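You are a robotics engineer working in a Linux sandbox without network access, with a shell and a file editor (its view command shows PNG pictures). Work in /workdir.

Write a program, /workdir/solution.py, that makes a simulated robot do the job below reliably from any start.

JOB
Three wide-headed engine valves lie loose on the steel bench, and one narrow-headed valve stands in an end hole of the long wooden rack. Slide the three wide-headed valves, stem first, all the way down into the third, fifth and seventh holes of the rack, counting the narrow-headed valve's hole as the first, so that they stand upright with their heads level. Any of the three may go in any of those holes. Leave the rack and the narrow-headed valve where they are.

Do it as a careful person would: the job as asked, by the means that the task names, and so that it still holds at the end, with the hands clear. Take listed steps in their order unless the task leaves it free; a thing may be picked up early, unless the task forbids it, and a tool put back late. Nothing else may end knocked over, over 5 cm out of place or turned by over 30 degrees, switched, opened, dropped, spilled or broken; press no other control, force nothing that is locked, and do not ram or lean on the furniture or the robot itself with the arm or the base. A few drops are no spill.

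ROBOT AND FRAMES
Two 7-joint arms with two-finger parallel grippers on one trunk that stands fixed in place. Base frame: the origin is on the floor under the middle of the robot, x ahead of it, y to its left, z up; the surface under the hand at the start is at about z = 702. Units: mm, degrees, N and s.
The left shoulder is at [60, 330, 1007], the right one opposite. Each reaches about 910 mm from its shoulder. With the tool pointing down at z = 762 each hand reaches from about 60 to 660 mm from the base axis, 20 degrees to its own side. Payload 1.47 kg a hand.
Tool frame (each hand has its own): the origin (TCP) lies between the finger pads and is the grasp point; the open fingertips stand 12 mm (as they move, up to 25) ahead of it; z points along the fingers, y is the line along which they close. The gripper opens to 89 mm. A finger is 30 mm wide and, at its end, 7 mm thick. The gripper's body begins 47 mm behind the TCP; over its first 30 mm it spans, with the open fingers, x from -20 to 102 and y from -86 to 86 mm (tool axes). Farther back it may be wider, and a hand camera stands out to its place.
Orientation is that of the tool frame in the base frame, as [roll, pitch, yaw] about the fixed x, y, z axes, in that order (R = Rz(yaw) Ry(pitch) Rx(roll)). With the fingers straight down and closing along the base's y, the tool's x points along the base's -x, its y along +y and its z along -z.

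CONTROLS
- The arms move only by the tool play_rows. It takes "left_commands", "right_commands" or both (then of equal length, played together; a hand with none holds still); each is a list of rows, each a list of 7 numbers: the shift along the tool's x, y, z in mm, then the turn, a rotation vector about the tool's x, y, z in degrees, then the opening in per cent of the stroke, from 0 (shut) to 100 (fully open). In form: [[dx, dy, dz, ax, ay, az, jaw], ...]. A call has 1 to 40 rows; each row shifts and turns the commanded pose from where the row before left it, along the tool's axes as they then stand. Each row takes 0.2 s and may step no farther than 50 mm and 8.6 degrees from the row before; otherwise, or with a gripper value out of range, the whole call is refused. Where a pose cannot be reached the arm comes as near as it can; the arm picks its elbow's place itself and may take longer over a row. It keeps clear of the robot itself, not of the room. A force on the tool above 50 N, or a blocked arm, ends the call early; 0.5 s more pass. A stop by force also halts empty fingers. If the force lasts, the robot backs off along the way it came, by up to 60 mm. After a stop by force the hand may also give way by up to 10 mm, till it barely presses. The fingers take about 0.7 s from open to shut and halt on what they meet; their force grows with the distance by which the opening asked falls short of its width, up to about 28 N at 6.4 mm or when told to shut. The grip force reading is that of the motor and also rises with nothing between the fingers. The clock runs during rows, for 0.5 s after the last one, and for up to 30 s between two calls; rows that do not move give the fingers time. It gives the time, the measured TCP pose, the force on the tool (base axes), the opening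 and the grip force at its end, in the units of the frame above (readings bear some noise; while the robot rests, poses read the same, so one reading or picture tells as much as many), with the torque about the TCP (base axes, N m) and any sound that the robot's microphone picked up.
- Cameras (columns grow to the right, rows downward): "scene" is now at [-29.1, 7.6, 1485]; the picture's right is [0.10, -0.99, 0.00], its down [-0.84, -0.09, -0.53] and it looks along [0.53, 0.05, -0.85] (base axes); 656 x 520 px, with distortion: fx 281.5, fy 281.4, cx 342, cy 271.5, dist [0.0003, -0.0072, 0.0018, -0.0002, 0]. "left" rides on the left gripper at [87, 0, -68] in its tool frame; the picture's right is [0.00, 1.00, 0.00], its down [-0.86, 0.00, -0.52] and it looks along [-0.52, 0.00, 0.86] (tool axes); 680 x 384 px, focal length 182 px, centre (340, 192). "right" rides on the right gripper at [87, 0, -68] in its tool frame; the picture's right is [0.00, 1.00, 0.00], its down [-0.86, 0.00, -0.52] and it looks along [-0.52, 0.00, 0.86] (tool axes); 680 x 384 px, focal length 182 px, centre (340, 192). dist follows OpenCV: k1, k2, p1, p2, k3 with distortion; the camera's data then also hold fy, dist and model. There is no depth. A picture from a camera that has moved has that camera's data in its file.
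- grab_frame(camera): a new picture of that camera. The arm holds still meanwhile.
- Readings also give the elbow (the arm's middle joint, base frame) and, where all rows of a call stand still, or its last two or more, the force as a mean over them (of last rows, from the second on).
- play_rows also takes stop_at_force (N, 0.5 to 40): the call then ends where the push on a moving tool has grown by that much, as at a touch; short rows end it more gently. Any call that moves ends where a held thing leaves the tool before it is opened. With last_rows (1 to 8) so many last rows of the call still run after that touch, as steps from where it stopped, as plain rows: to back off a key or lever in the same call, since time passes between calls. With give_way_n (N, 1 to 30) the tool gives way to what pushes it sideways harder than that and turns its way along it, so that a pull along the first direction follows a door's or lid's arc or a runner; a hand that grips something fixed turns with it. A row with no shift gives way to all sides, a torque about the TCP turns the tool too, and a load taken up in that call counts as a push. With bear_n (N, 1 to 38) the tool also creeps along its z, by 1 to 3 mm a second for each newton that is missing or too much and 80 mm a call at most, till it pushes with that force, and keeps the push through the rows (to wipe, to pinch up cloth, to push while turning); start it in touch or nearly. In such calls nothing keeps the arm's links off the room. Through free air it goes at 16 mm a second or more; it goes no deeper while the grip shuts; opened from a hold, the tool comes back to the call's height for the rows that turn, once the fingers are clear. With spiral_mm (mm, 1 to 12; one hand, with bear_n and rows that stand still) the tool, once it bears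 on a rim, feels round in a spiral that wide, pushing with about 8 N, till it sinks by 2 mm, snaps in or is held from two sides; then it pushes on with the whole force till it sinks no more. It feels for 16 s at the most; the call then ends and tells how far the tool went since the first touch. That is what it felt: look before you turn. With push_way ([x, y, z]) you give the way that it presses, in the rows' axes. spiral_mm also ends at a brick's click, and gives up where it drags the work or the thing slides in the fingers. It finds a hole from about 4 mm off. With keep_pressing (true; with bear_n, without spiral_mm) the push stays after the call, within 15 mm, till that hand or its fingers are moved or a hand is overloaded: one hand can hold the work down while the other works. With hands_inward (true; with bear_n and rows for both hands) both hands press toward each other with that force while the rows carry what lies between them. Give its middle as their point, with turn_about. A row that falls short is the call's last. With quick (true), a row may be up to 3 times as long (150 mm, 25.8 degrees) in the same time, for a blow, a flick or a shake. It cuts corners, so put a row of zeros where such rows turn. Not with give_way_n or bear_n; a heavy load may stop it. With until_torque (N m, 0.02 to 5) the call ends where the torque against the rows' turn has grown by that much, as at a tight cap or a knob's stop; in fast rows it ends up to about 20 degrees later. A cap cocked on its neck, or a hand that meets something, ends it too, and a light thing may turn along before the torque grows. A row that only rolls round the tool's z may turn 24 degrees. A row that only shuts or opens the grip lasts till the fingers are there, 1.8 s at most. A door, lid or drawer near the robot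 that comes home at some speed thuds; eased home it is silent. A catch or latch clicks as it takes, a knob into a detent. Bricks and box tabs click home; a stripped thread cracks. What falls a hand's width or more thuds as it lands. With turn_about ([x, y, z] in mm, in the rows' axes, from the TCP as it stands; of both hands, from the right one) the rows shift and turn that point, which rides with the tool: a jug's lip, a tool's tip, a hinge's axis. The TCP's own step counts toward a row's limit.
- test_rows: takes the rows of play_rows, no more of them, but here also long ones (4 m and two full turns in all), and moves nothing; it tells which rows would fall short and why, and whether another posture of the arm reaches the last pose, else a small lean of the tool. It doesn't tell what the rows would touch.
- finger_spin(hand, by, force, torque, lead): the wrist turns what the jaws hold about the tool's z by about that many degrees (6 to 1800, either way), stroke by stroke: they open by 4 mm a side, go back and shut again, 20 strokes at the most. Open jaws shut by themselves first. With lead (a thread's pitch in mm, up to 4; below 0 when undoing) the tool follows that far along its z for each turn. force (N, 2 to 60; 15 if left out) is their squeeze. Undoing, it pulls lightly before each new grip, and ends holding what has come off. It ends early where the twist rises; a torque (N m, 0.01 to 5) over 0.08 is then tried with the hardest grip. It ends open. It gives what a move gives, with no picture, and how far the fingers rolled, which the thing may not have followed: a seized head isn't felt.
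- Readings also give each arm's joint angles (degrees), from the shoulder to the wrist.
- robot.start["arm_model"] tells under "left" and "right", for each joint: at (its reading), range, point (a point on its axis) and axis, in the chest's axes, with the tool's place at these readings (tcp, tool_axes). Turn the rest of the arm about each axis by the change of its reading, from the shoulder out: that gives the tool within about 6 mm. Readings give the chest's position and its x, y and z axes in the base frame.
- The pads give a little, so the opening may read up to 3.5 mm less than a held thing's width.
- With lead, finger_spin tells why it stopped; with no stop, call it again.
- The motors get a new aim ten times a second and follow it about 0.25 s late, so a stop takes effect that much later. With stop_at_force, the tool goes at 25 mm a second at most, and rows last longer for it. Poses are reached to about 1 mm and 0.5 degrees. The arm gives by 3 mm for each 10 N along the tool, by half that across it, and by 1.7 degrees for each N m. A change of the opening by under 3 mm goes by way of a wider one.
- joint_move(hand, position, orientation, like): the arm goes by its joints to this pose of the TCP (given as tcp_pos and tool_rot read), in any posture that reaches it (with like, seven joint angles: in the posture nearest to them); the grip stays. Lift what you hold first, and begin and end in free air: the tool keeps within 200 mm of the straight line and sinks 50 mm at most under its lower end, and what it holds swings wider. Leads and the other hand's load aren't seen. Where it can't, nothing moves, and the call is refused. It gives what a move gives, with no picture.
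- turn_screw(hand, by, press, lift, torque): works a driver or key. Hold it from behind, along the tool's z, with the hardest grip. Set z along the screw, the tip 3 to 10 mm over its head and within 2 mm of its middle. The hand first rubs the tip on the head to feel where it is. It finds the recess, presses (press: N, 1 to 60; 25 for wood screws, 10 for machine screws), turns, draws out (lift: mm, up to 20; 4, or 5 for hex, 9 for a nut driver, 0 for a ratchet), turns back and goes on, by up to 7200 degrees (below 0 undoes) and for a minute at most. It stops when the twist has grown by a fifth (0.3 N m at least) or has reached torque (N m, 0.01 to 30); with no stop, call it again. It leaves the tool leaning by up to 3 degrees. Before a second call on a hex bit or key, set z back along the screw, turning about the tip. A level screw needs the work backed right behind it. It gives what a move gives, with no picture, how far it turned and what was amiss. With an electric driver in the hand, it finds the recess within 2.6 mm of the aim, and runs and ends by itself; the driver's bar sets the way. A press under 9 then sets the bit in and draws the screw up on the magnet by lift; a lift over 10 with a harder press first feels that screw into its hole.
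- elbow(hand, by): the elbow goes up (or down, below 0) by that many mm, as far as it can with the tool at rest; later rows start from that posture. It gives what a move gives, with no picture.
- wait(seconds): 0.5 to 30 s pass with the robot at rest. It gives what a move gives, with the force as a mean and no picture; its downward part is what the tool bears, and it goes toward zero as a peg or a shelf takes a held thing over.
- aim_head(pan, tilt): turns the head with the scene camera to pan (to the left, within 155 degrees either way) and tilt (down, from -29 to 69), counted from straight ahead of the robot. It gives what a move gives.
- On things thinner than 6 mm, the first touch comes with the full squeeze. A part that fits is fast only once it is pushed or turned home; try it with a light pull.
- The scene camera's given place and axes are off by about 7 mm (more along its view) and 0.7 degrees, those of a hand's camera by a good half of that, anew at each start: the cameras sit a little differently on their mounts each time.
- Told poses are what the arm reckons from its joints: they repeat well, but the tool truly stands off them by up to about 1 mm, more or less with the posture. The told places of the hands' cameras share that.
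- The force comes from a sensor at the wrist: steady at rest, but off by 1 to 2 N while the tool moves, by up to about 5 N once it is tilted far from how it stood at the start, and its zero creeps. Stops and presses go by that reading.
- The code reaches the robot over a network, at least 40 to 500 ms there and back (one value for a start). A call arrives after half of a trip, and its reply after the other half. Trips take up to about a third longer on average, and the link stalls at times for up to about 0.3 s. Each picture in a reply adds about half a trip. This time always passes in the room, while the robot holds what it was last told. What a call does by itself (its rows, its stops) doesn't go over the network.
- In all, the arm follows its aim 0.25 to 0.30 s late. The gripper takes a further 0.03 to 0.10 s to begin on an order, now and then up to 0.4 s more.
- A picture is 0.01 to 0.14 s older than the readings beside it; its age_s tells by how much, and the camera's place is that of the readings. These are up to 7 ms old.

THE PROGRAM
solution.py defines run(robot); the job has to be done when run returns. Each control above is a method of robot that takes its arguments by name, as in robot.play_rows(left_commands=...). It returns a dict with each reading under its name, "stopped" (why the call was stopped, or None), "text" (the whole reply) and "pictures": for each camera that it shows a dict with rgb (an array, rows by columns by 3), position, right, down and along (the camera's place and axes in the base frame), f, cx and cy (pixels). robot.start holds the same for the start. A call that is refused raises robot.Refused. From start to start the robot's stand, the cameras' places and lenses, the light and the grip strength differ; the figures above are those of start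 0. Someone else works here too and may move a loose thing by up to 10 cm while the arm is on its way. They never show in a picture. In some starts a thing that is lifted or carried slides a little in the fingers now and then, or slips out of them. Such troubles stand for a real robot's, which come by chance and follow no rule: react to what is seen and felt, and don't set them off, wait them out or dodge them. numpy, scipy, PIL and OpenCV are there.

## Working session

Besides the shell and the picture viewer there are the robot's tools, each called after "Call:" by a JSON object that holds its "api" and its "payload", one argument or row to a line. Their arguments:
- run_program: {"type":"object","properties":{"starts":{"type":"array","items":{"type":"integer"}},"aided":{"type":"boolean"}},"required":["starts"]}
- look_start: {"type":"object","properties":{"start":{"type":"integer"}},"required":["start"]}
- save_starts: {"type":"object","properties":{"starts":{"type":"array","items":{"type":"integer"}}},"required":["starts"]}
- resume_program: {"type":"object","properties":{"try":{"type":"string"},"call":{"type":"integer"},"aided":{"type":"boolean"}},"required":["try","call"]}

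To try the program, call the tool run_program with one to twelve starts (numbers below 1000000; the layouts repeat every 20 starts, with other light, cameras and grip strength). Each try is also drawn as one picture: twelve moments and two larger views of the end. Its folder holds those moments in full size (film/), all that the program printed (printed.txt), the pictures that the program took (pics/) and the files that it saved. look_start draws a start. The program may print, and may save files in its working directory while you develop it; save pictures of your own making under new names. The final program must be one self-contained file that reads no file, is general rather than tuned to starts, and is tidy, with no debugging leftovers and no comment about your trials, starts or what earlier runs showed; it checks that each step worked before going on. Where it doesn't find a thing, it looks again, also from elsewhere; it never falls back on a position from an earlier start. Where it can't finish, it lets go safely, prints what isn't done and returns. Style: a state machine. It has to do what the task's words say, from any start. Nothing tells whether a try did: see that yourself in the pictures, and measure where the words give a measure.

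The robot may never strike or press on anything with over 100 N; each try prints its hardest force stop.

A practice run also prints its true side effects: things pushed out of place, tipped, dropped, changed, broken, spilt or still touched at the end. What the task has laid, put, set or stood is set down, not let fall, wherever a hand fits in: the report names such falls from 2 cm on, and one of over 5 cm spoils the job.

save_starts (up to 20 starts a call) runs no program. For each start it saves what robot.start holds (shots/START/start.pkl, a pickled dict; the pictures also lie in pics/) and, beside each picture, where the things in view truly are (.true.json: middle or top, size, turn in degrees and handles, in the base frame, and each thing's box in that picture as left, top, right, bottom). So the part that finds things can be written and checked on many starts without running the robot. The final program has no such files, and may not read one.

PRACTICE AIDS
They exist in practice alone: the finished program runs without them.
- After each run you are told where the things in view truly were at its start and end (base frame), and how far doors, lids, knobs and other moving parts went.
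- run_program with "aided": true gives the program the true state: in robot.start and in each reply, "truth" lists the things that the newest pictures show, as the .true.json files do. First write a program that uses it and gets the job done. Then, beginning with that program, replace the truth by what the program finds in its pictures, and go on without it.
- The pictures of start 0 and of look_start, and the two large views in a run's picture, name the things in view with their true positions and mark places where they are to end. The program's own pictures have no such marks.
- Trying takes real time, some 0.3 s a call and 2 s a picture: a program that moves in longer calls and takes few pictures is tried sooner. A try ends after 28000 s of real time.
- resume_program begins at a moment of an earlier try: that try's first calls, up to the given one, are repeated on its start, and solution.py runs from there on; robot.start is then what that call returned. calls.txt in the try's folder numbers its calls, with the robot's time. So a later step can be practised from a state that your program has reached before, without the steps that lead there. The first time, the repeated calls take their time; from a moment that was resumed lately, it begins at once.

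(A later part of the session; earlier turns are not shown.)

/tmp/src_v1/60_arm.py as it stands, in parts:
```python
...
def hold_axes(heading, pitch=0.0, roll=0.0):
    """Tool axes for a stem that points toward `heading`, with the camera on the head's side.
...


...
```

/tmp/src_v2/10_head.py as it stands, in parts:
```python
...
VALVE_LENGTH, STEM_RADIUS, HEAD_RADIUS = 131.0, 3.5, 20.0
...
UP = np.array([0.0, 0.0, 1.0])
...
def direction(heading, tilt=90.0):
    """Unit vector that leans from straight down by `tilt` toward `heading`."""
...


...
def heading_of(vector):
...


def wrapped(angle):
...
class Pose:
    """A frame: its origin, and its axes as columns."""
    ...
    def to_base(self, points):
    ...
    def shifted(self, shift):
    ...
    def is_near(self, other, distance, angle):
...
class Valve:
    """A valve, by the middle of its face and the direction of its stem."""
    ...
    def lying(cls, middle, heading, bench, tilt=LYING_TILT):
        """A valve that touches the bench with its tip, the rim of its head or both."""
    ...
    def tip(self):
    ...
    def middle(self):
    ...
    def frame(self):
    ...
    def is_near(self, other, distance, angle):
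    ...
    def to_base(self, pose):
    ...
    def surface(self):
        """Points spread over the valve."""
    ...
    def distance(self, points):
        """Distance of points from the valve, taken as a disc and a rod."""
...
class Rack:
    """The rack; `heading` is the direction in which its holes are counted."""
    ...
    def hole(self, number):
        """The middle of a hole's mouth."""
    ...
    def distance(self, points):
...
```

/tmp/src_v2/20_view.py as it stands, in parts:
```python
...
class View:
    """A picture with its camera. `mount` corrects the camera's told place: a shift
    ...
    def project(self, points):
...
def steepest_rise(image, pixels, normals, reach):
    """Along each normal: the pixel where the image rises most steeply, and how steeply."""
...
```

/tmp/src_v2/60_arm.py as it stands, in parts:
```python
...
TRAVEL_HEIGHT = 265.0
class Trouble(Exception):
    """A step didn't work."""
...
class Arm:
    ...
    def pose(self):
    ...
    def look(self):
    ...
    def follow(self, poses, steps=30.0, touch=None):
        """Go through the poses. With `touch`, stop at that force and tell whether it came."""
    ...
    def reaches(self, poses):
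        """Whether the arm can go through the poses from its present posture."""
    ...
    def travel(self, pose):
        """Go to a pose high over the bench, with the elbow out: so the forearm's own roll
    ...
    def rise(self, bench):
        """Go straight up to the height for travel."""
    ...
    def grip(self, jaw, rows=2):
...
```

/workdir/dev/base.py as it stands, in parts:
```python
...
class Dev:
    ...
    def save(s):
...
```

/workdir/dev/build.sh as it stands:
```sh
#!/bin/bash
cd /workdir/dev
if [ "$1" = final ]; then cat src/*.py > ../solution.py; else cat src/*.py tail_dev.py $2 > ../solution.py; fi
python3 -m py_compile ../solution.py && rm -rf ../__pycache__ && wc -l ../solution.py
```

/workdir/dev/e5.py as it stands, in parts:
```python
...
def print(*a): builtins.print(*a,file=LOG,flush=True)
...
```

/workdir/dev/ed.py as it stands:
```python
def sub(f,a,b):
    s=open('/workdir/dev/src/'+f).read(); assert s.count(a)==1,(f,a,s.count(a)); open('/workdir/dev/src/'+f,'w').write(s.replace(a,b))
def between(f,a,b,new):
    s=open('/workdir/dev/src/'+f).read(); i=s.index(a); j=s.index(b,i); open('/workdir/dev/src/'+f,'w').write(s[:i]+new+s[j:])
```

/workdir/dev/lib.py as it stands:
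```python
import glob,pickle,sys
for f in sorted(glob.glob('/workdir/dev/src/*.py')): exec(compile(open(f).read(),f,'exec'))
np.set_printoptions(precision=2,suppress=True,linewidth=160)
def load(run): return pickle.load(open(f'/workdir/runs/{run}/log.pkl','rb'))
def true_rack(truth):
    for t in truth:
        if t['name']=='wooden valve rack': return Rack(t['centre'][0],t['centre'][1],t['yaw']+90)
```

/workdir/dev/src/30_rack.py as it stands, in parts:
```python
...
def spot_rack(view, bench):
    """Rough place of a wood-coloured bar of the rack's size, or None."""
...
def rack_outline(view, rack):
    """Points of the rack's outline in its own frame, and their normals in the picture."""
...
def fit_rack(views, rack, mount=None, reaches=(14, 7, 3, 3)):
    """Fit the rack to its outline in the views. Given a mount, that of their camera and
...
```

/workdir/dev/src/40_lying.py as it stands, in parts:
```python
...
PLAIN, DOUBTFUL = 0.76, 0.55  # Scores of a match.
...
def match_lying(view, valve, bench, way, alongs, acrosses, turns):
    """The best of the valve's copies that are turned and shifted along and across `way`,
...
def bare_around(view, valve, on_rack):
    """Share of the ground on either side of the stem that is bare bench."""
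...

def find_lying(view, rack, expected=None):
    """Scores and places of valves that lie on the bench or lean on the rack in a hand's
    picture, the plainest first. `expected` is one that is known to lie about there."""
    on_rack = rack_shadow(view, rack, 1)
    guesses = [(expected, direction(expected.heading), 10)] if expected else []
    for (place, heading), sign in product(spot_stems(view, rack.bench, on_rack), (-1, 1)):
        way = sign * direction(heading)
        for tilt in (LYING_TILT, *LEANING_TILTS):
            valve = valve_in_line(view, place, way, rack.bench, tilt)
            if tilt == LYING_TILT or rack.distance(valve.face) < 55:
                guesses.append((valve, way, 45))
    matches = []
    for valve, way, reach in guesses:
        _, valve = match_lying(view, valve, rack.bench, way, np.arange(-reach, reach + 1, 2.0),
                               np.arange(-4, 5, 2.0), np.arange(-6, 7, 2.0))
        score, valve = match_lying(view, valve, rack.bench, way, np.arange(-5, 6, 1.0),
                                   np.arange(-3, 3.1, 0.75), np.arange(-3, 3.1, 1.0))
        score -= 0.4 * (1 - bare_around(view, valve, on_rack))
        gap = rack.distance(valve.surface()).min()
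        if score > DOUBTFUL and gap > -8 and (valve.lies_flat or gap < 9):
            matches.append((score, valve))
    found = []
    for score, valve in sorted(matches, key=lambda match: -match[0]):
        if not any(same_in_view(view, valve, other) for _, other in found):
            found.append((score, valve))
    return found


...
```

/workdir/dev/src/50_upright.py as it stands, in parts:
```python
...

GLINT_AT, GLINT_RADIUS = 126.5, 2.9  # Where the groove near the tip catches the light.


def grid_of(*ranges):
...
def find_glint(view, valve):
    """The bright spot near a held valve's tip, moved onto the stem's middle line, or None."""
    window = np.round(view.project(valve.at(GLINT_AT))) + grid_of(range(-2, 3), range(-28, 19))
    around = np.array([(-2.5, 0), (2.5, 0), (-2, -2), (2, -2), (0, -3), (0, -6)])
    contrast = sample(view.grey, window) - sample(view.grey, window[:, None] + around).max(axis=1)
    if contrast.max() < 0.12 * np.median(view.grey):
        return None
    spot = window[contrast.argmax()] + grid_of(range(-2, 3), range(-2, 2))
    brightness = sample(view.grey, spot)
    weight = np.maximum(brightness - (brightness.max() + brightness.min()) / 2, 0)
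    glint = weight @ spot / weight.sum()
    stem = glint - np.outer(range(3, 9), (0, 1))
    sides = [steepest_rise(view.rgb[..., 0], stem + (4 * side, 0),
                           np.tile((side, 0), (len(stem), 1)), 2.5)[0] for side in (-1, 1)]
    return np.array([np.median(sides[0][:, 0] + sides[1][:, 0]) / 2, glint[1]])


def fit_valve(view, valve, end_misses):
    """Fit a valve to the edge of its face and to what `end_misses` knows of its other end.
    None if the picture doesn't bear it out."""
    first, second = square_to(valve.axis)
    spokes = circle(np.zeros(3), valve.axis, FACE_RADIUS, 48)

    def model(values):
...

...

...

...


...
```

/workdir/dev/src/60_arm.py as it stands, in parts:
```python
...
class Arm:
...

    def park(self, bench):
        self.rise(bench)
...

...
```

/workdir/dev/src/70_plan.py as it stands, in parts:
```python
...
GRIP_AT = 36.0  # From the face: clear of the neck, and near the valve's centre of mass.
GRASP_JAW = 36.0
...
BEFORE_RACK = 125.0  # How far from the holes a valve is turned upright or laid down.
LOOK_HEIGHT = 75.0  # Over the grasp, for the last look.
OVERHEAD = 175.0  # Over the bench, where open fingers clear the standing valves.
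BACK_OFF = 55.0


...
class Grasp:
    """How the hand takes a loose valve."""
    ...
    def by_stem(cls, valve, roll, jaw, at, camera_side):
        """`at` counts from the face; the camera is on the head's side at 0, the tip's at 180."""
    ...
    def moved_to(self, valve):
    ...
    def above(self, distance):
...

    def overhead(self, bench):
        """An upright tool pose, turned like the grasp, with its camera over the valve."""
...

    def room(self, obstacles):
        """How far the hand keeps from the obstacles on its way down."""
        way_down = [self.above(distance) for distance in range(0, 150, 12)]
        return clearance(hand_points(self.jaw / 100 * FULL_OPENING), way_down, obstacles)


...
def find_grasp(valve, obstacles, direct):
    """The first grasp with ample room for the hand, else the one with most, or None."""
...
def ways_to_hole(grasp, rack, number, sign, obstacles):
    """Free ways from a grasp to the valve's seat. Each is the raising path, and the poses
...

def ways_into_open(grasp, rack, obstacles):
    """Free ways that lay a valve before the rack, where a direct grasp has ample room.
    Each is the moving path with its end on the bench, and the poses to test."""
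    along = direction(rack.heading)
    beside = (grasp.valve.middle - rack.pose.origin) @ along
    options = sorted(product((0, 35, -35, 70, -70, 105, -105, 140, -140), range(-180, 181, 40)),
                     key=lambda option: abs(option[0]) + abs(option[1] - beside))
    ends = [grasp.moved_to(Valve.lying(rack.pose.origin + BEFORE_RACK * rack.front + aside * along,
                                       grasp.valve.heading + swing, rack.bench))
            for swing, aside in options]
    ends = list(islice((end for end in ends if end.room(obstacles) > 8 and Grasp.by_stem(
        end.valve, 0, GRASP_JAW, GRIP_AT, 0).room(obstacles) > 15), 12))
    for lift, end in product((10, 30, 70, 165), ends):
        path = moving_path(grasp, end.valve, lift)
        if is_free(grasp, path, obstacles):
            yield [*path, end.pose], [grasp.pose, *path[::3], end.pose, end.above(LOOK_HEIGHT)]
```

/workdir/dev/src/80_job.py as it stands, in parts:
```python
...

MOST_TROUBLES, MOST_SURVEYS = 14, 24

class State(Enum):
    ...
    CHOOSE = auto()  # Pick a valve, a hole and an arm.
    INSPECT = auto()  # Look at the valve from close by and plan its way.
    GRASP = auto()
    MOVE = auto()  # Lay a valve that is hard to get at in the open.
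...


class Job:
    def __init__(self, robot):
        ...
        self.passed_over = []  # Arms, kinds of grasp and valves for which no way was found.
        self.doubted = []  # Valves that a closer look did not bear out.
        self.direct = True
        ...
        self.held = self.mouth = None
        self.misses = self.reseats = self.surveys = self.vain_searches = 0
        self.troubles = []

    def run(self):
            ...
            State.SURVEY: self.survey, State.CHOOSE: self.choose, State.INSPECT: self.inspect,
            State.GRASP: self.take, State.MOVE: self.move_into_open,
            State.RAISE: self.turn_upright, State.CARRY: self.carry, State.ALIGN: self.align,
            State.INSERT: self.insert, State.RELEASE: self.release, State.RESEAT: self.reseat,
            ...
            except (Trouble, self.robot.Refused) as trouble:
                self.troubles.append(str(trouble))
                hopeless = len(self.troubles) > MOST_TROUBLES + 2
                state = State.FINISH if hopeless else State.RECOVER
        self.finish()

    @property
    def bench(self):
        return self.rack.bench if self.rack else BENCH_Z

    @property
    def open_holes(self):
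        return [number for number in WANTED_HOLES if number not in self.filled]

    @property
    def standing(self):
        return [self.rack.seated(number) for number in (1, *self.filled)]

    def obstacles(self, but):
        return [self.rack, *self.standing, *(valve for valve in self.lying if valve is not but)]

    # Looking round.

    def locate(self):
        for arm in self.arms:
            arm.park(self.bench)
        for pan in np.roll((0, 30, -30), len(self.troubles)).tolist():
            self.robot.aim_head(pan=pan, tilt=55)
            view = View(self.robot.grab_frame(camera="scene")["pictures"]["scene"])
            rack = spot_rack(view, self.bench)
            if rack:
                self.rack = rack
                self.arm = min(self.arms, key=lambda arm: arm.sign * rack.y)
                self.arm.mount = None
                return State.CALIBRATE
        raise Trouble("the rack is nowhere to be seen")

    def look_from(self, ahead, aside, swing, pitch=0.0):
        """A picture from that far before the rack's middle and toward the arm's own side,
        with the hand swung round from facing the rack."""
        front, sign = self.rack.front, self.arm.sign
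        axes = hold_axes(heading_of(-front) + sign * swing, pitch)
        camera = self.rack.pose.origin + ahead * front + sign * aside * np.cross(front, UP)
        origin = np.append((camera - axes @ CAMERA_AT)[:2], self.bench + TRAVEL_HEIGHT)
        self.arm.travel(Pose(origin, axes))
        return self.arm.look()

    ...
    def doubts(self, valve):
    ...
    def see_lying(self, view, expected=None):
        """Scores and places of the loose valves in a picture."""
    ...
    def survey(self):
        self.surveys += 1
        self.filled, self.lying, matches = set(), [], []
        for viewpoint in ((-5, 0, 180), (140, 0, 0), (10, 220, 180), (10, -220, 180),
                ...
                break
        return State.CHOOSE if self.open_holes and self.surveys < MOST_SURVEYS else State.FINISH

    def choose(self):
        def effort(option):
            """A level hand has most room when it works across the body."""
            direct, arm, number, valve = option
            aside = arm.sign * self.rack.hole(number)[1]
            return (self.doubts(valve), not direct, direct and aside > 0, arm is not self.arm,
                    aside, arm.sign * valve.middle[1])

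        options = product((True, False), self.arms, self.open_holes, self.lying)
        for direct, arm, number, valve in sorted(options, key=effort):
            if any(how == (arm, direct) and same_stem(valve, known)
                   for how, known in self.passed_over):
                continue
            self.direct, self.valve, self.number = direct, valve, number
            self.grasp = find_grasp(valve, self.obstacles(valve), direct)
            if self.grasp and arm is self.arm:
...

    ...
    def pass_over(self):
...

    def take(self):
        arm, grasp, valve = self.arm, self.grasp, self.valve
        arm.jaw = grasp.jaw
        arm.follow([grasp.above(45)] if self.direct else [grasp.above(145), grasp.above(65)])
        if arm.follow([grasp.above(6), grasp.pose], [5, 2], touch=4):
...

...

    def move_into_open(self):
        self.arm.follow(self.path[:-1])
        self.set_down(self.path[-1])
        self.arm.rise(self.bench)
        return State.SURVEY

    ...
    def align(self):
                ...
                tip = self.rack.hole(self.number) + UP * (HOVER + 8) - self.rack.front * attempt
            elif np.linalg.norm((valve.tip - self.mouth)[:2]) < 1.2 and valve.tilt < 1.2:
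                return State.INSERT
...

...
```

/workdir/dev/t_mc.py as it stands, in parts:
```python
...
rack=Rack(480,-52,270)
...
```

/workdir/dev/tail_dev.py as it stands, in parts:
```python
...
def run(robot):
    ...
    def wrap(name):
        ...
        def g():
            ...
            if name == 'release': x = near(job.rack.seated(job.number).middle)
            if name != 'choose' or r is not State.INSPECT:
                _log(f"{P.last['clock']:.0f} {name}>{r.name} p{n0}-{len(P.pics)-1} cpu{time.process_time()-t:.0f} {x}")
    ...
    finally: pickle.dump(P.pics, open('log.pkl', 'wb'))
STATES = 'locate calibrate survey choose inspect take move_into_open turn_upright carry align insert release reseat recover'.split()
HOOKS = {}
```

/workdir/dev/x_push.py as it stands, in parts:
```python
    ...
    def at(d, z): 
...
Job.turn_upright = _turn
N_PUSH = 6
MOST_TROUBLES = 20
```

```bash
cd /workdir/dev && python3 - <<'E'
exec(open('/workdir/dev/ed.py').read())
between('50_upright.py','    sides = [steepest_rise(view.rgb[..., 0], stem','\n\ndef fit_valve','''    middles = []
    for side in (-1, 1):
        edge, strength = steepest_rise(view.rgb[..., 0], stem + (STEM_PIXELS * side, 0),
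                                       np.tile((side, 0), (len(stem), 1)), 2.5)
        if np.median(strength) > 7:
            middles.append(np.median(edge[:, 0]) - STEM_PIXELS * side)
    return np.array([np.mean(middles or glint[0]), glint[1]])
''')
sub('50_upright.py','''catches the light.
''','''catches the light.
STEM_PIXELS = 4.1  # Half the width of a held valve's stem in the picture, near its tip.
''')
sub('40_lying.py','''def find_lying(view, rack, expected=None):''','''def can_rest(valve, rack):
    """Whether a valve keeps out of the rack and, unless it lies flat, is borne by it."""
    gap = rack.distance(valve.surface()).min()
    under_head = valve.frame.to_base([0, 0, HEAD_RADIUS])
    over_rack = rack.distance(np.append(under_head[:2], rack.top)) < 2
    return gap > -8 and (valve.lies_flat or (gap < 9 and over_rack))


def find_lying(view, rack, expected=None):''')
sub('40_lying.py','''    for valve, way, reach in guesses:
        _, valve = match_lying(view, valve, rack.bench, way,''','''    for guess, way, reach in guesses:
        _, valve = match_lying(view, guess, rack.bench, way,''')
sub('40_lying.py','''        score -= 0.4 * (1 - bare_around(view, valve, on_rack))
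        gap = rack.distance(valve.surface()).min()
        if score > DOUBTFUL and gap > -8 and (valve.lies_flat or gap < 9):
''','''        score += 0.05 * (guess is expected) - 0.4 * (1 - bare_around(view, valve, on_rack))
        if score > DOUBTFUL and can_rest(valve, rack):
''')
between('70_plan.py','    def overhead(self, bench):','    def room(self','')
between('70_plan.py','def ways_into_open','    for lift, end in product','''def ways_into_open(grasp, rack, obstacles):
    """Free ways that lay a valve before the rack, where a direct grasp has ample room.
    Each is the moving path with its end on the bench, and the poses to test."""
    start, along = grasp.valve, direction(rack.heading)

    def effort(valve):
        return (np.linalg.norm(valve.middle - start.middle)
                + abs(wrapped(valve.heading - start.heading))
                + 0.9 * abs(wrapped(valve.heading - heading_of(-rack.front))))

    def suits(valve):
        return (not valve.is_near(start, 50, 60) and grasp.moved_to(valve).room(obstacles) > 8
                and Grasp.by_stem(valve, 0, GRASP_JAW, GRIP_AT, 0).room(obstacles) > 15)

    places = [Valve.lying(rack.pose.origin + BEFORE_RACK * rack.front + aside * along,
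                          start.heading + swing, rack.bench)
              for swing, aside in product(range(-140, 141, 35), range(-180, 181, 40))]
    ends = map(grasp.moved_to, islice(filter(suits, sorted(places, key=effort)), 12))
''')
sub('80_job.py','MOST_TROUBLES, MOST_SURVEYS = 14, 24','MOST_TROUBLES, MOST_MOVES = 14, 8')
sub('80_job.py','''        self.doubted = []  # Valves that a closer look did not bear out.''','''        self.doubted = []  # Valves that a closer look or the fingers did not bear out.''')
sub('80_job.py','self.misses = self.reseats = self.surveys = self.vain_searches = 0','self.misses = self.reseats = self.moves = self.vain_searches = 0')
sub('80_job.py','''                self.troubles.append(str(trouble))
''','''                self.troubles.append(str(trouble))
                if state in (State.INSPECT, State.GRASP):
                    self.doubted.append(self.valve)
''')
sub('80_job.py','''        self.surveys += 1
''','')
sub('80_job.py','return State.CHOOSE if self.open_holes and self.surveys < MOST_SURVEYS else State.FINISH','return State.CHOOSE if self.open_holes else State.FINISH')
between('80_job.py','    def choose(self):','        for direct, arm, number, valve in sorted','''    def choose(self):
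        handy = [valve for valve in self.lying if find_grasp(valve, self.obstacles(valve), True)]

        def effort(option):
            """Valves that are hard to get at are moved first, others as a last resort.
            A level hand has most room when it works across the body."""
            direct, arm, number, valve = option
            detour = 0 if direct else 1.5 if valve in handy else -0.5
            aside = arm.sign * self.rack.hole(number)[1]
            return (self.doubts(valve) + detour, direct and aside > 0, arm is not self.arm,
                    aside, arm.sign * valve.middle[1])

        kinds = (True, False) if self.moves < MOST_MOVES else (True,)
        options = product(kinds, self.arms, self.open_holes, self.lying)
''')
between('80_job.py','    @property\n    def viewpoint','    def take(self):','''    @property
    def viewpoint(self):
        """The tool pose for a close look at the chosen valve, with its face in sight."""
        if self.direct:
            return self.grasp.above(LOOK_HEIGHT)
        return Pose(np.append(self.valve.at(GRIP_AT)[:2], self.bench + OVERHEAD),
                    hold_axes(self.valve.heading))

    def inspect(self):
        arm = self.arm
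        arm.grip(self.grasp.jaw if self.direct else 100)
        if not arm.go_over(self.viewpoint, self.bench):
            return self.pass_over()
        for _ in range(3):
            if not arm.reaches([self.viewpoint]):
                return self.pass_over()
            arm.follow([self.viewpoint], 35)
            seen = [valve for _, valve in self.see_lying(arm.look(), self.valve)
                    if valve.is_near(self.valve, 30, 28)]
            if not seen:
                raise Trouble("the valve is no longer where it was seen")
            self.lying = [seen[0] if valve is self.valve else valve for valve in self.lying]
            self.valve = seen[0]
            self.grasp = find_grasp(self.valve, self.obstacles(self.valve), self.direct)
            if self.grasp is None:
                return self.pass_over()
            if arm.pose.is_near(self.viewpoint, 10, 8):
                break
        return State.PLAN

    def plan(self):
        arm, grasp, obstacles = self.arm, self.grasp, self.obstacles(self.valve)
        if self.direct:
            ways = ways_to_hole(grasp, self.rack, self.number, arm.sign, obstacles)
        elif arm.go_over(grasp.above(WAY_DOWN), self.bench):
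            ways = ways_into_open(grasp, self.rack, obstacles)
        else:
            return self.pass_over()
        self.path = next((path for path, test in islice(ways, 16) if arm.reaches(test)), None)
        return State.GRASP if self.path else self.pass_over()

''')
sub('80_job.py','[grasp.above(145), grasp.above(65)]','[grasp.above(WAY_DOWN), grasp.above(65)]')
sub('70_plan.py','for distance in range(0, 150, 12)]','for distance in np.linspace(0, WAY_DOWN, 13)]')
sub('70_plan.py','BACK_OFF = 55.0\n','WAY_DOWN, BACK_OFF = 145.0, 55.0  # Straight ways of the hand to a grasp and from a seat.\n')
sub('80_job.py','''    INSPECT = auto()  # Look at the valve from close by and plan its way.
''','''    INSPECT = auto()  # Look at the valve from close by.
    PLAN = auto()  # Find a free way for it that the arm can follow.
''')
sub('80_job.py','''            State.GRASP: self.take, State.MOVE: self.move_into_open,
''','''            State.PLAN: self.plan, State.GRASP: self.take, State.MOVE: self.move_into_open,
''')
sub('80_job.py','''    def move_into_open(self):
        self.arm.follow(self.path[:-1])
''','''    def move_into_open(self):
        self.moves += 1
        self.passed_over = []
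        self.arm.follow(self.path[:-1])
''')
sub('80_job.py','''            elif np.linalg.norm((valve.tip - self.mouth)[:2]) < 1.2 and valve.tilt < 1.2:''','''            elif max(np.linalg.norm((valve.tip - self.mouth)[:2]), valve.tilt) < 1.1 + attempt / 6:''')
sub('60_arm.py','''    def park(self, bench):''','''    def go_over(self, pose, bench):
        """Travel to high over a pose, and tell whether the arm found a way there."""
        self.rise(bench)
        try:
            self.travel(pose.shifted(UP * (bench + TRAVEL_HEIGHT - pose.origin[2])))
        except self.robot.Refused:
            return False
        return True

    def park(self, bench):''')
E
sed -i "s/choose inspect take/choose inspect plan take/; s/if name != 'choose' or r is not State.INSPECT:/if (name, r) not in (('choose', State.INSPECT), ('plan', State.GRASP)):/" tail_dev.py
python3 t_mc.py; python3 t_loose.py 016,018 2>&1 | head -50
```

```text
Counter({'direct': 378, 'moved': 22})
direct 0.16415098775132264 2.1288128139999998 Counter({(0, np.False_): 309, (12, np.False_): 26, (-12, np.False_): 22, (-22, np.False_): 11, (22, np.False_): 10})
moved 0.490143610409091 2.819590331999997 Counter({(0, np.False_): 17, (-15, np.True_): 3, (28, np.False_): 1, (28, np.True_): 1})
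Counter({'false': 54, 'hit': 52, 'weak': 19, 'hidden': 6, 'MISS': 3}) time 2.433816779562499
err [2.38 3.53 4.93]
016_start1 4 s [ 535   48 1035] | false [380  58 714] t83 s0.67
016_start1 22 s [ 535   49 1035] | false [249 212 714] t83 s0.64
016_start1 36 s [ 536   48 1034] | false [251 211 713] t83 s0.65
016_start3 4 s [ 484  -54 1035] | false [480 165 714] t83 s0.65
016_start3 12 s [ 485  -54 1035] | false [481 166 714] t83 s0.66
016_start3 24 s [ 484  -54 1036] | false [481 165 714] t83 s0.65
016_start3 31 s [ 486  -51 1035] | weak [437  52 714] t83 s0.74
016_start3 33 i [340 -80 842] | weak [437  52 714] t83 s0.57
016_start3 34 i [342 -23 841] | MISS [437  52 714] t83
016_start3 35 i [412 -33 869] | weak [437  52 714] t83 s0.67
016_start6 4 s [ 486  -51 1034] | false [480 165 713] t83 s0.66
016_start6 11 s [ 486  -51 1034] | false [479 166 713] t83 s0.70
016_start6 22 s [ 485  -51 1035] | false [480 164 713] t83 s0.68
016_start6 35 s [ 485  -51 1034] | weak [433  47 714] t83 s0.75 ; false [477 162 713] t83 s0.67
016_start6 36 i [346 -72 834] | weak [433  47 714] t83 s0.69
016_start6 37 i [335 -84 841] | weak [433  47 714] t83 s0.59
016_start6 38 i [356 -45 858] | weak [433  47 714] t83 s0.64
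016_start6 41 i [373 -15 858] | weak [437  47 714] t83 s0.58
016_start6 44 s [ 490  -51 1034] | false [487 163 713] t83 s0.68
016_start6 50 i [405  -9 871] | MISS [437  47 714] t83
016_start6 52 s [ 346  -48 1036] | weak [437  47 714] t83 s0.72
016_start6 54 s [ 470 -270 1035] | weak [437  47 714] t83 s0.73 ; false [ 201 -642  714] t83 s0.73
016_start6 69 s [ 484 -150 1034] | false [488 216 713] t83 s0.76
016_start6 70 s [ 487   50 1034] | false [647 170 713] t83 s0.67
016_start6 73 s [ 489  -50 1035] | false [487 162 713] t83 s0.68
016_start6 76 s [ 489  -50 1034] | weak [442  56 714] t83 s0.74
016_start6 77 s [ 345  -48 1034] | weak [442  56 714] t83 s0.73
016_start6 78 s [ 471 -270 1034] | weak [442  56 714] t83 s0.70 ; false [ 202 -643  713] t83 s0.68
016_start6 80 s [ 484 -150 1034] | weak [442  56 714] t83 s0.73 ; false [489 217 713] t83 s0.73
016_start6 81 s [ 487   49 1034] | weak [442  56 714] t83 s0.74
016_start6 89 s [ 488   49 1035] | weak [442  56 714] t83 s0.69
016_start6 90 i [340 -66 842] | weak [442  56 714] t83 s0.58
016_start6 103 i [332 -23 842] | weak [442  56 714] t83 s0.66
016_start6 104 i [407  -6 871] | MISS [442  56 714] t83
016_start6 110 i [404 -16 870] | weak [443  56 714] t83 s0.57
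```

```bash
cd /workdir/dev; sed -i 's/^N_PUSH = 6/N_PUSH = 5/' x_push.py && ./build.sh dev x_push.py
```

```text
1641 ../solution.py
```

Call:
{"api": "run_program", "payload": {
  "starts": [6,1],
  "aided": true
}}

```text
start 6: the program ran to its end; ended at 970 s after 417 calls; force stops 0; side effects: none; picture: runs/019_start6/film.png
truly, at the start (base frame, mm): inlet valve middle [354.0, 67.0, 714.0], turned -64.0 degrees; rack hole 3 top [480.0, 20.0, 710.0], turned 180.0 degrees; inlet valve middle [354.0, -53.0, 714.0], turned -64.0 degrees; rack hole 5 top [480.0, -76.0, 710.0], turned 180.0 degrees; inlet valve middle [354.0, -173.0, 714.0], turned -64.0 degrees; rack hole 7 top [480.0, -172.0, 710.0], turned 180.0 degrees; exhaust valve middle [480.0, 116.0, 775.0], turned 180.0 degrees; cam bearing cap middle [567.0, 67.0, 713.0], turned 179.0 degrees; cam bearing cap middle [563.0, 109.0, 713.0], turned 179.0 degrees; cam bearing cap middle [565.0, 25.0, 713.0], turned 180.0 degrees; cam bearing cap middle [568.0, 151.0, 713.0], turned -179.0 degrees; wooden valve rack middle [480.0, -52.0, 727.0], turned 180.0 degrees; cam bearing cap middle [565.0, 193.0, 713.0], turned -178.0 degrees; spring retainer middle [670.0, 92.0, 710.0], turned 180.0 degrees; valve stem seal middle [534.0, 246.0, 712.0], turned 180.0 degrees; spring retainer middle [668.0, 137.0, 710.0], turned 180.0 degrees
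truly, at the end (base frame, mm): inlet valve middle [482.0, -125.0, 775.0], turned -93.0 degrees; rack hole 3 top [480.0, 20.0, 710.0], turned -180.0 degrees; inlet valve middle [482.0, -77.0, 775.0], turned -89.0 degrees; rack hole 5 top [481.0, -76.0, 710.0], turned -180.0 degrees; inlet valve middle [482.0, -172.0, 775.0], turned 148.0 degrees; rack hole 7 top [481.0, -172.0, 710.0], turned -180.0 degrees; exhaust valve middle [480.0, 116.0, 775.0], turned -180.0 degrees; cam bearing cap middle [567.0, 67.0, 713.0], turned 179.0 degrees; cam bearing cap middle [565.0, 25.0, 713.0], turned 180.0 degrees; cam bearing cap middle [563.0, 109.0, 713.0], turned 179.0 degrees; cam bearing cap middle [568.0, 151.0, 713.0], turned -179.0 degrees; wooden valve rack middle [481.0, -52.0, 727.0], turned -180.0 degrees; spring retainer middle [670.0, 92.0, 710.0], turned 180.0 degrees; spring retainer middle [668.0, 137.0, 710.0], turned 180.0 degrees; cam bearing cap middle [565.0, 193.0, 713.0], turned -178.0 degrees; spring retainer middle [710.0, 91.0, 710.0], turned 180.0 degrees
truly, parts that move: third valve guide slides from 0 (shut) to 1 (open) mm: 0 at the start, 0 to 0 on the way, 0 at the end; fourth valve guide slides from 0 (shut) to 1 (open) mm: 0 at the start, 0 to 0 on the way, 0 at the end; fifth valve guide slides from 0 (shut) to 1 (open) mm: 0 at the start, 0 to 0 on the way, 0 at the end; second valve guide slides from 0 (shut) to 1 (open) mm: 0 at the start, 0 to 0 on the way, 0 at the end
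Not done: no valve stands in hole 3; no loose valve was found that a hand can take.

start 1: the program ran to its end; ended at 766 s after 378 calls; force stops 0; side effects: none; picture: runs/019_start1/film.png
truly, at the start (base frame, mm): inlet valve middle [404.0, 167.0, 714.0], turned -64.0 degrees; rack hole 3 top [530.0, 120.0, 710.0], turned 180.0 degrees; inlet valve middle [404.0, 47.0, 714.0], turned -64.0 degrees; rack hole 5 top [530.0, 24.0, 710.0], turned 180.0 degrees; inlet valve middle [404.0, -73.0, 714.0], turned -64.0 degrees; rack hole 7 top [530.0, -72.0, 710.0], turned 180.0 degrees; exhaust valve middle [530.0, 216.0, 775.0], turned 180.0 degrees; wooden valve rack middle [530.0, 48.0, 727.0], turned 180.0 degrees; cream rag middle [802.0, -121.0, 838.0], its own corners [[813.0, -70.0, 820.0], [744.0, -95.0, 843.0], [789.0, -161.0, 815.0], [851.0, -125.0, 834.0]], 53% lying open; cam bearing cap middle [618.0, 251.0, 713.0], turned -179.0 degrees; valve stem seal middle [584.0, 346.0, 712.0], turned 180.0 degrees; cam bearing cap middle [615.0, 293.0, 713.0], turned -178.0 degrees; cam bearing cap middle [613.0, 209.0, 713.0], turned 179.0 degrees; cam bearing cap middle [617.0, 167.0, 713.0], turned 179.0 degrees; valve stem seal middle [615.0, 346.0, 712.0], turned 180.0 degrees; valve stem seal middle [599.0, 370.0, 712.0], turned 180.0 degrees
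truly, at the end (base frame, mm): inlet valve middle [531.0, 120.0, 775.0], turned -56.0 degrees; rack hole 3 top [530.0, 120.0, 710.0], turned -180.0 degrees; inlet valve middle [530.0, 24.0, 775.0], turned -90.0 degrees; rack hole 5 top [530.0, 24.0, 710.0], turned -180.0 degrees; inlet valve middle [530.0, -72.0, 775.0], turned 92.0 degrees; rack hole 7 top [530.0, -72.0, 710.0], turned -180.0 degrees; exhaust valve middle [530.0, 216.0, 775.0], turned -180.0 degrees; wooden valve rack middle [530.0, 48.0, 727.0], turned -180.0 degrees; cam bearing cap middle [615.0, 125.0, 713.0], turned 180.0 degrees; cam bearing cap middle [617.0, 167.0, 713.0], turned 179.0 degrees; cam bearing cap middle [613.0, 209.0, 713.0], turned 179.0 degrees; cam bearing cap middle [618.0, 251.0, 713.0], turned -179.0 degrees; wire hook middle [610.0, -525.0, 704.0], turned -155.0 degrees; cam bearing cap middle [615.0, 293.0, 713.0], turned -178.0 degrees; spring retainer middle [720.0, 192.0, 710.0], turned -180.0 degrees; cream rag middle [802.0, -121.0, 838.0], its own corners [[813.0, -70.0, 820.0], [744.0, -95.0, 843.0], [789.0, -161.0, 815.0], [851.0, -125.0, 834.0]], 53% lying open
truly, parts that move: second valve guide slides from 0 (shut) to 1 (open) mm: 0 at the start, 0 to 0 on the way, 0 at the end; third valve guide slides from 0 (shut) to 1 (open) mm: 0 at the start, 0 to 0 on the way, 0 at the end; fourth valve guide slides from 0 (shut) to 1 (open) mm: 0 at the start, 0 to 0 on the way, 0 at the end
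Done: the three wide-headed valves stand in holes 3, 5 and 7.
```

```bash
cd /workdir; grep -v "^[0-9]* recover\|REFUSED\|   test:" runs/019_start6/log.txt | cut -c1-190 | head -120
```

```text
11 locate>CALIBRATE p0-0 cpu0 
24 calibrate>SURVEY p1-3 cpu1 left rack 480.7 -51.1 270.0 701.9 mount [-1.1  0.1 -5.1 -0.1 -0.3  0.2]
27 survey>CHOOSE p4-4 cpu3 filled [] lying [356.8 -51. ]h2 [356.8  69.1]h3 [ 355.7 -171.9]h3
39 inspect>PLAN p5-5 cpu1 [ 353.9 -173.7] h2 t83 direct roll 0 jaw 36.0 hole 7 true [354.0, -173.0, 714.0] t83
48 take>RAISE p6-6 cpu0 face [36.5 -0.   2.8] tip [-93.5   0.   19.3] mid [ 353.1 -173.2  716.8] tilt 82.7 true [354.0, -174.0, 714.0] t83
   INDUCED push
78 turn_upright TROUBLE induced pics 7-6
94 survey>CHOOSE p7-8 cpu7 filled [] lying [356.  69.]h2 [356.4 -50.1]h3 [ 436.5 -171.1]h83
106 inspect>PLAN p9-9 cpu3 [ 437.8 -171.2] h83 t83 INDIRECT HEAD roll 28 jaw 36.0 hole 7 true [436.0, -170.0, 714.0] t83
122 take>MOVE p10-9 cpu0 face [ 0.3 -0.  34.1] tip [-129.7    0.    50.5] mid [ 491.4 -235.7  744.4] tilt 110.5 true [437.0, -172.0, 714.0] t83
   stop: stopped in row 6 (left hand): the force on the tool changed by as much as was asked; the c [332.8, -245.8, 754.6] [0.3, -0.5, 0.6]
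135 move_into_open>SURVEY p10-9 cpu0 
140 survey>CHOOSE p10-10 cpu3 filled [] lying [ 358.2 -192.3]h84 [356.2 -51.1]h2 [355.9  68.9]h2
151 inspect>PLAN p11-11 cpu1 [ 360.3 -193. ] h83 t83 direct roll 0 jaw 36.0 hole 7 true [358.0, -192.0, 714.0] t83
160 take>RAISE p12-12 cpu0 face [36.5  0.   3.8] tip [-93.4   0.   20.4] mid [ 361.1 -194.1  716.8] tilt 82.7 true [361.0, -192.0, 714.0] t83
   INDUCED push
189 turn_upright TROUBLE induced pics 13-12
206 survey>CHOOSE p13-14 cpu9 filled [] lying [355.5 -51.1]h2 [356.3  69.3]h3 [ 437.9 -182.8]h81
218 inspect>PLAN p15-15 cpu3 [ 440.2 -182.8] h82 t83 INDIRECT HEAD roll 28 jaw 36.0 hole 7 true [438.0, -182.0, 714.0] t83
235 take>MOVE p16-15 cpu0 face [-0.7 -0.  34.4] tip [-131.7    0.    37.8] mid [ 489.6 -247.1  750.4] tilt 116.0 true [438.0, -183.0, 714.0] t83
   stop: stopped in row 4 (left hand): the force on the tool changed by as much as was asked; the c [332.6, -245.5, 759.8] [0.1, 0.1, 0.2]
248 move_into_open>SURVEY p16-15 cpu0 
252 survey>CHOOSE p16-16 cpu4 filled [] lying [ 355.9 -191.1]h81 [355.9 -51.1]h2 [356.6  68.6]h3
265 inspect>PLAN p17-17 cpu2 [ 357.  -191.8] h82 t83 direct roll 0 jaw 36.0 hole 7 true [356.0, -191.0, 714.0] t83
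274 take>RAISE p18-18 cpu0 face [36.   0.   3.1] tip [-94.    0.   19.6] mid [ 357.1 -192.9  716.8] tilt 82.7 true [357.0, -191.0, 714.0] t83
280 turn_upright>CARRY p19-18 cpu0  J [  78   43    5  111 -110   76  154]
284 carry>ALIGN p19-19 cpu0 face [34.7 -1.3  5. ] tip [-95.5  -2.   19.7] mid [ 481.9 -120.9  842. ] tilt 0.3 true [483.0, -123.0, 841.0] t0
286 align>INSERT p20-21 cpu0 face [34.2 -1.3  5.6] tip [-96.   -2.   20.1] mid [ 479.5 -122.1  842. ] tilt 0.1 true [480.0, -124.0, 842.0] t1 mouth [ 480.1 -122. ] off [-2.1 -0.8]
   stop: stopped in row 28 (left hand): the force on the tool changed by as much as was asked; the  [471.3, -121.4, 808.2] [0.2, 0.2, 0.1]
294 insert>RELEASE p22-22 cpu0 face [34.  -1.5  5.3] tip [-96.2  -2.3  19.2] mid [ 480.3 -122.   776. ] tilt 0.1 true [481.0, -124.0, 776.0] t1 J [  65   39   -2  121 -128   70  165]
303 release>SURVEY p23-23 cpu0 true [482.0, -125.0, 775.0] t0
345 survey>CHOOSE p24-28 cpu22 filled [] lying [355.9 -49.9]h3 [353.7  69.8]h4
358 inspect>PLAN p29-29 cpu3 [353.8 -53.8] h2 t83 direct roll 0 jaw 36.0 hole 7 true [354.0, -53.0, 714.0] t83
369 take>RAISE p30-30 cpu0 face [37.4  0.   3.3] tip [-92.6   0.   19.7] mid [352.8 -53.7 716.7] tilt 82.7 true [354.0, -54.0, 714.0] t83
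376 turn_upright>CARRY p31-30 cpu0  J [  42   32   35  145 -123   94  164]
380 carry>ALIGN p31-31 cpu0 face [36.4 -1.1  5.4] tip [-93.8  -1.8  19.9] mid [ 481.8 -171.   843.1] tilt 0.3 true [482.0, -173.0, 842.0] t1
382 align>INSERT p32-33 cpu1 face [36.4 -1.6  5.8] tip [-93.9  -2.3  20.2] mid [ 479.7 -169.8  842.7] tilt 0.2 true [480.0, -172.0, 842.0] t0 mouth [ 480.2 -170. ] off [-1.2  1.1]
   stop: stopped in row 27 (left hand): the force on the tool changed by as much as was asked; the  [471.2, -169.6, 806.8] [-0.2, 0.1, 0.0]
390 insert>RELEASE p34-34 cpu0 face [35.9 -1.4  5.7] tip [-94.3  -2.3  19.4] mid [ 480.5 -170.1  776.4] tilt 0.4 true [481.0, -172.0, 776.0] t0 J [  39   48   28  114 -136   82  150]
399 release>SURVEY p35-35 cpu0 true [481.0, -172.0, 775.0] t0
441 survey>CHOOSE p36-40 cpu21 filled [7] lying [356.6  68.6]h2
452 inspect>PLAN p41-41 cpu2 [354.1  66.5] h2 t83 direct roll 0 jaw 36.0 hole 5 true [354.0, 67.0, 714.0] t83
462 take>RAISE p42-42 cpu0 face [36.6  0.   3.9] tip [-93.3   0.   20.3] mid [353.2  65.6 716.7] tilt 82.8 true [354.0, 65.0, 714.0] t83
   stop: stopped in row 7 (left hand): the force on the tool changed by as much as was asked; the c [391.5, 27.1, 729.0] [-0.2, 0.4, -0.4]
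   INDUCED push
493 turn_upright TROUBLE induced pics 43-42
538 survey>CHOOSE p43-47 cpu21 filled [7] lying [ 200.7 -641. ]h-172 [438.5  59. ]h82
551 inspect>PLAN p48-48 cpu3 [438.2  57.8] h84 t83 INDIRECT HEAD roll 28 jaw 36.0 hole 5 true [438.0, 59.0, 714.0] t83
568 take>MOVE p49-48 cpu0 face [-0.3 -0.  33.9] tip [-67.4   0.  -78.6] mid [435.7   5.  786.6] tilt 172.2 true [438.0, 56.0, 714.0] t83
581 move_into_open>SURVEY p49-48 cpu0 
624 survey>CHOOSE p49-53 cpu22 filled [7] lying [357.   47.2]h84
637 inspect>PLAN p54-54 cpu2 [357.7  47.7] h84 t83 direct roll 0 jaw 36.0 hole 5 true [357.0, 48.0, 714.0] t83
647 take>RAISE p55-55 cpu0 face [35.8  0.   3. ] tip [-94.1   0.   20.1] mid [357.8  47.7 716.8] tilt 82.7 true [357.0, 48.0, 714.0] t83
   INDUCED push
676 turn_upright TROUBLE induced pics 56-55
711 survey>CHOOSE p56-59 cpu18 filled [7] lying [436.1  48.7]h82 [ 200.5 -642.4]h-172
725 inspect>PLAN p60-60 cpu3 [437.7  47.8] h81 t83 INDIRECT HEAD roll 28 jaw 36.0 hole 5 true [437.0, 48.0, 714.0] t83
742 take>MOVE p61-60 cpu0 face [-0.2 -0.  33.2] tip [ 21.3   0.  162.5] mid [447.7 -22.9 660.2] tilt 20.0 true [436.0, 46.0, 714.0] t83
   stop: stopped in row 6 (left hand): the force on the tool changed by as much as was asked; the c [330.8, -4.8, 756.4] [-0.3, 1.1, 0.5]
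756 move_into_open>SURVEY p61-60 cpu0 
798 survey>CHOOSE p61-65 cpu20 filled [7] lying [351.6  49.7]h80
810 inspect>PLAN p66-66 cpu2 [353.3  48.7] h80 t83 direct roll 0 jaw 36.0 hole 5 true [352.0, 49.0, 714.0] t83
820 take>RAISE p67-67 cpu0 face [36.5 -0.   3.5] tip [-93.5  -0.   20.1] mid [352.6  47.9 716.7] tilt 82.7 true [352.0, 49.0, 714.0] t83
826 turn_upright>CARRY p68-67 cpu0  J [   5   65   63  149 -153  120  139]
830 carry>ALIGN p68-68 cpu0 face [35.2 -1.7  5.3] tip [-94.9  -2.3  20.3] mid [480.8 -74.8 841.9] tilt 0.4 true [481.0, -77.0, 840.0] t0
830 align>INSERT p69-69 cpu0 face [35.4 -1.2  5.7] tip [-94.7  -2.2  20.6] mid [481.  -75.2 842. ] tilt 0.6 true [481.0, -78.0, 840.0] t0 mouth [480.4 -74.3] off [-0.6  0.9]
   stop: stopped in row 27 (left hand): the force on the tool changed by as much as was asked; the  [471.3, -73.8, 807.9] [-0.5, 1.1, -0.4]
837 insert>RELEASE p70-70 cpu0 face [35.4 -1.1  5.8] tip [-94.9  -2.7  19.5] mid [480.8 -74.6 776.9] tilt 0.4 true [482.0, -77.0, 776.0] t1 J [   1   59   55  134 -159   98  138]
846 release>SURVEY p71-71 cpu0 true [482.0, -77.0, 775.0] t0
882 survey>CHOOSE p72-76 cpu13 filled [5, 7] lying 
882 choose TROUBLE no loose valve was found that a hand can take pics 77-76
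925 survey>CHOOSE p77-81 cpu15 filled [5, 7] lying 
925 choose TROUBLE no loose valve was found that a hand can take pics 82-81
967 survey>CHOOSE p82-86 cpu15 filled [5, 7] lying 
967 choose TROUBLE no loose valve was found that a hand can take pics 87-86
```

```bash
cd /workdir/dev && cat > v_rack.py <<'E'
exec(open('/workdir/dev/lib.py').read())
from PIL import Image, ImageDraw
run=sys.argv[1]; P=load(run); ims=[]
for i in map(int,sys.argv[2:]):
    p=P[i]; c=p['cam']; v=View(p['pic'],p['mount'],p['state'][c+'_opening']); r=Rack(*p['rack'])
    f=fit_rack([v],r); ro=spot_rack(v,r.bench); f2=ro and fit_rack([v],ro)
    print(i,p['tag'],r,'\n  fit',f and f[0],'\n  rough',ro,'\n  fit2',f2 and f2[0])
    im=Image.fromarray(p['pic']['rgb']).resize((1360,768),Image.LANCZOS); d=ImageDraw.Draw(im)
    for x,col in ((r,'yellow'),(f2 and f2[0],'red'),(f and f[0],'cyan')):
        if x:
            pts,_=rack_outline(v,x)
            for q in v.project(x.pose.to_base(pts)): a,b=(q+.5)*2; d.ellipse((a-1.5,b-1.5,a+1.5,b+1.5),fill=col)
    ims.append(im)
W=Image.new('RGB',(1360,768*len(ims)))
for k,im in enumerate(ims): W.paste(im,(0,k*768))
W.save('/tmp/o.png')
E
python3 v_rack.py 019_start6 19
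```

```text
19 carry Rack(x=np.float64(480.651222255609), y=np.float64(-51.060892163950115), heading=np.float64(269.98829347879104), bench=np.float64(701.8964600319403)) 
  fit None 
  rough Rack(x=np.float64(490.0), y=np.float64(-15.0), heading=87, bench=np.float64(701.8964600319403)) 
  fit2 Rack(x=np.float64(482.3041323530163), y=np.float64(-1.232545702619599), heading=np.float64(89.92184119272746), bench=np.float64(701.8964600319403))
```

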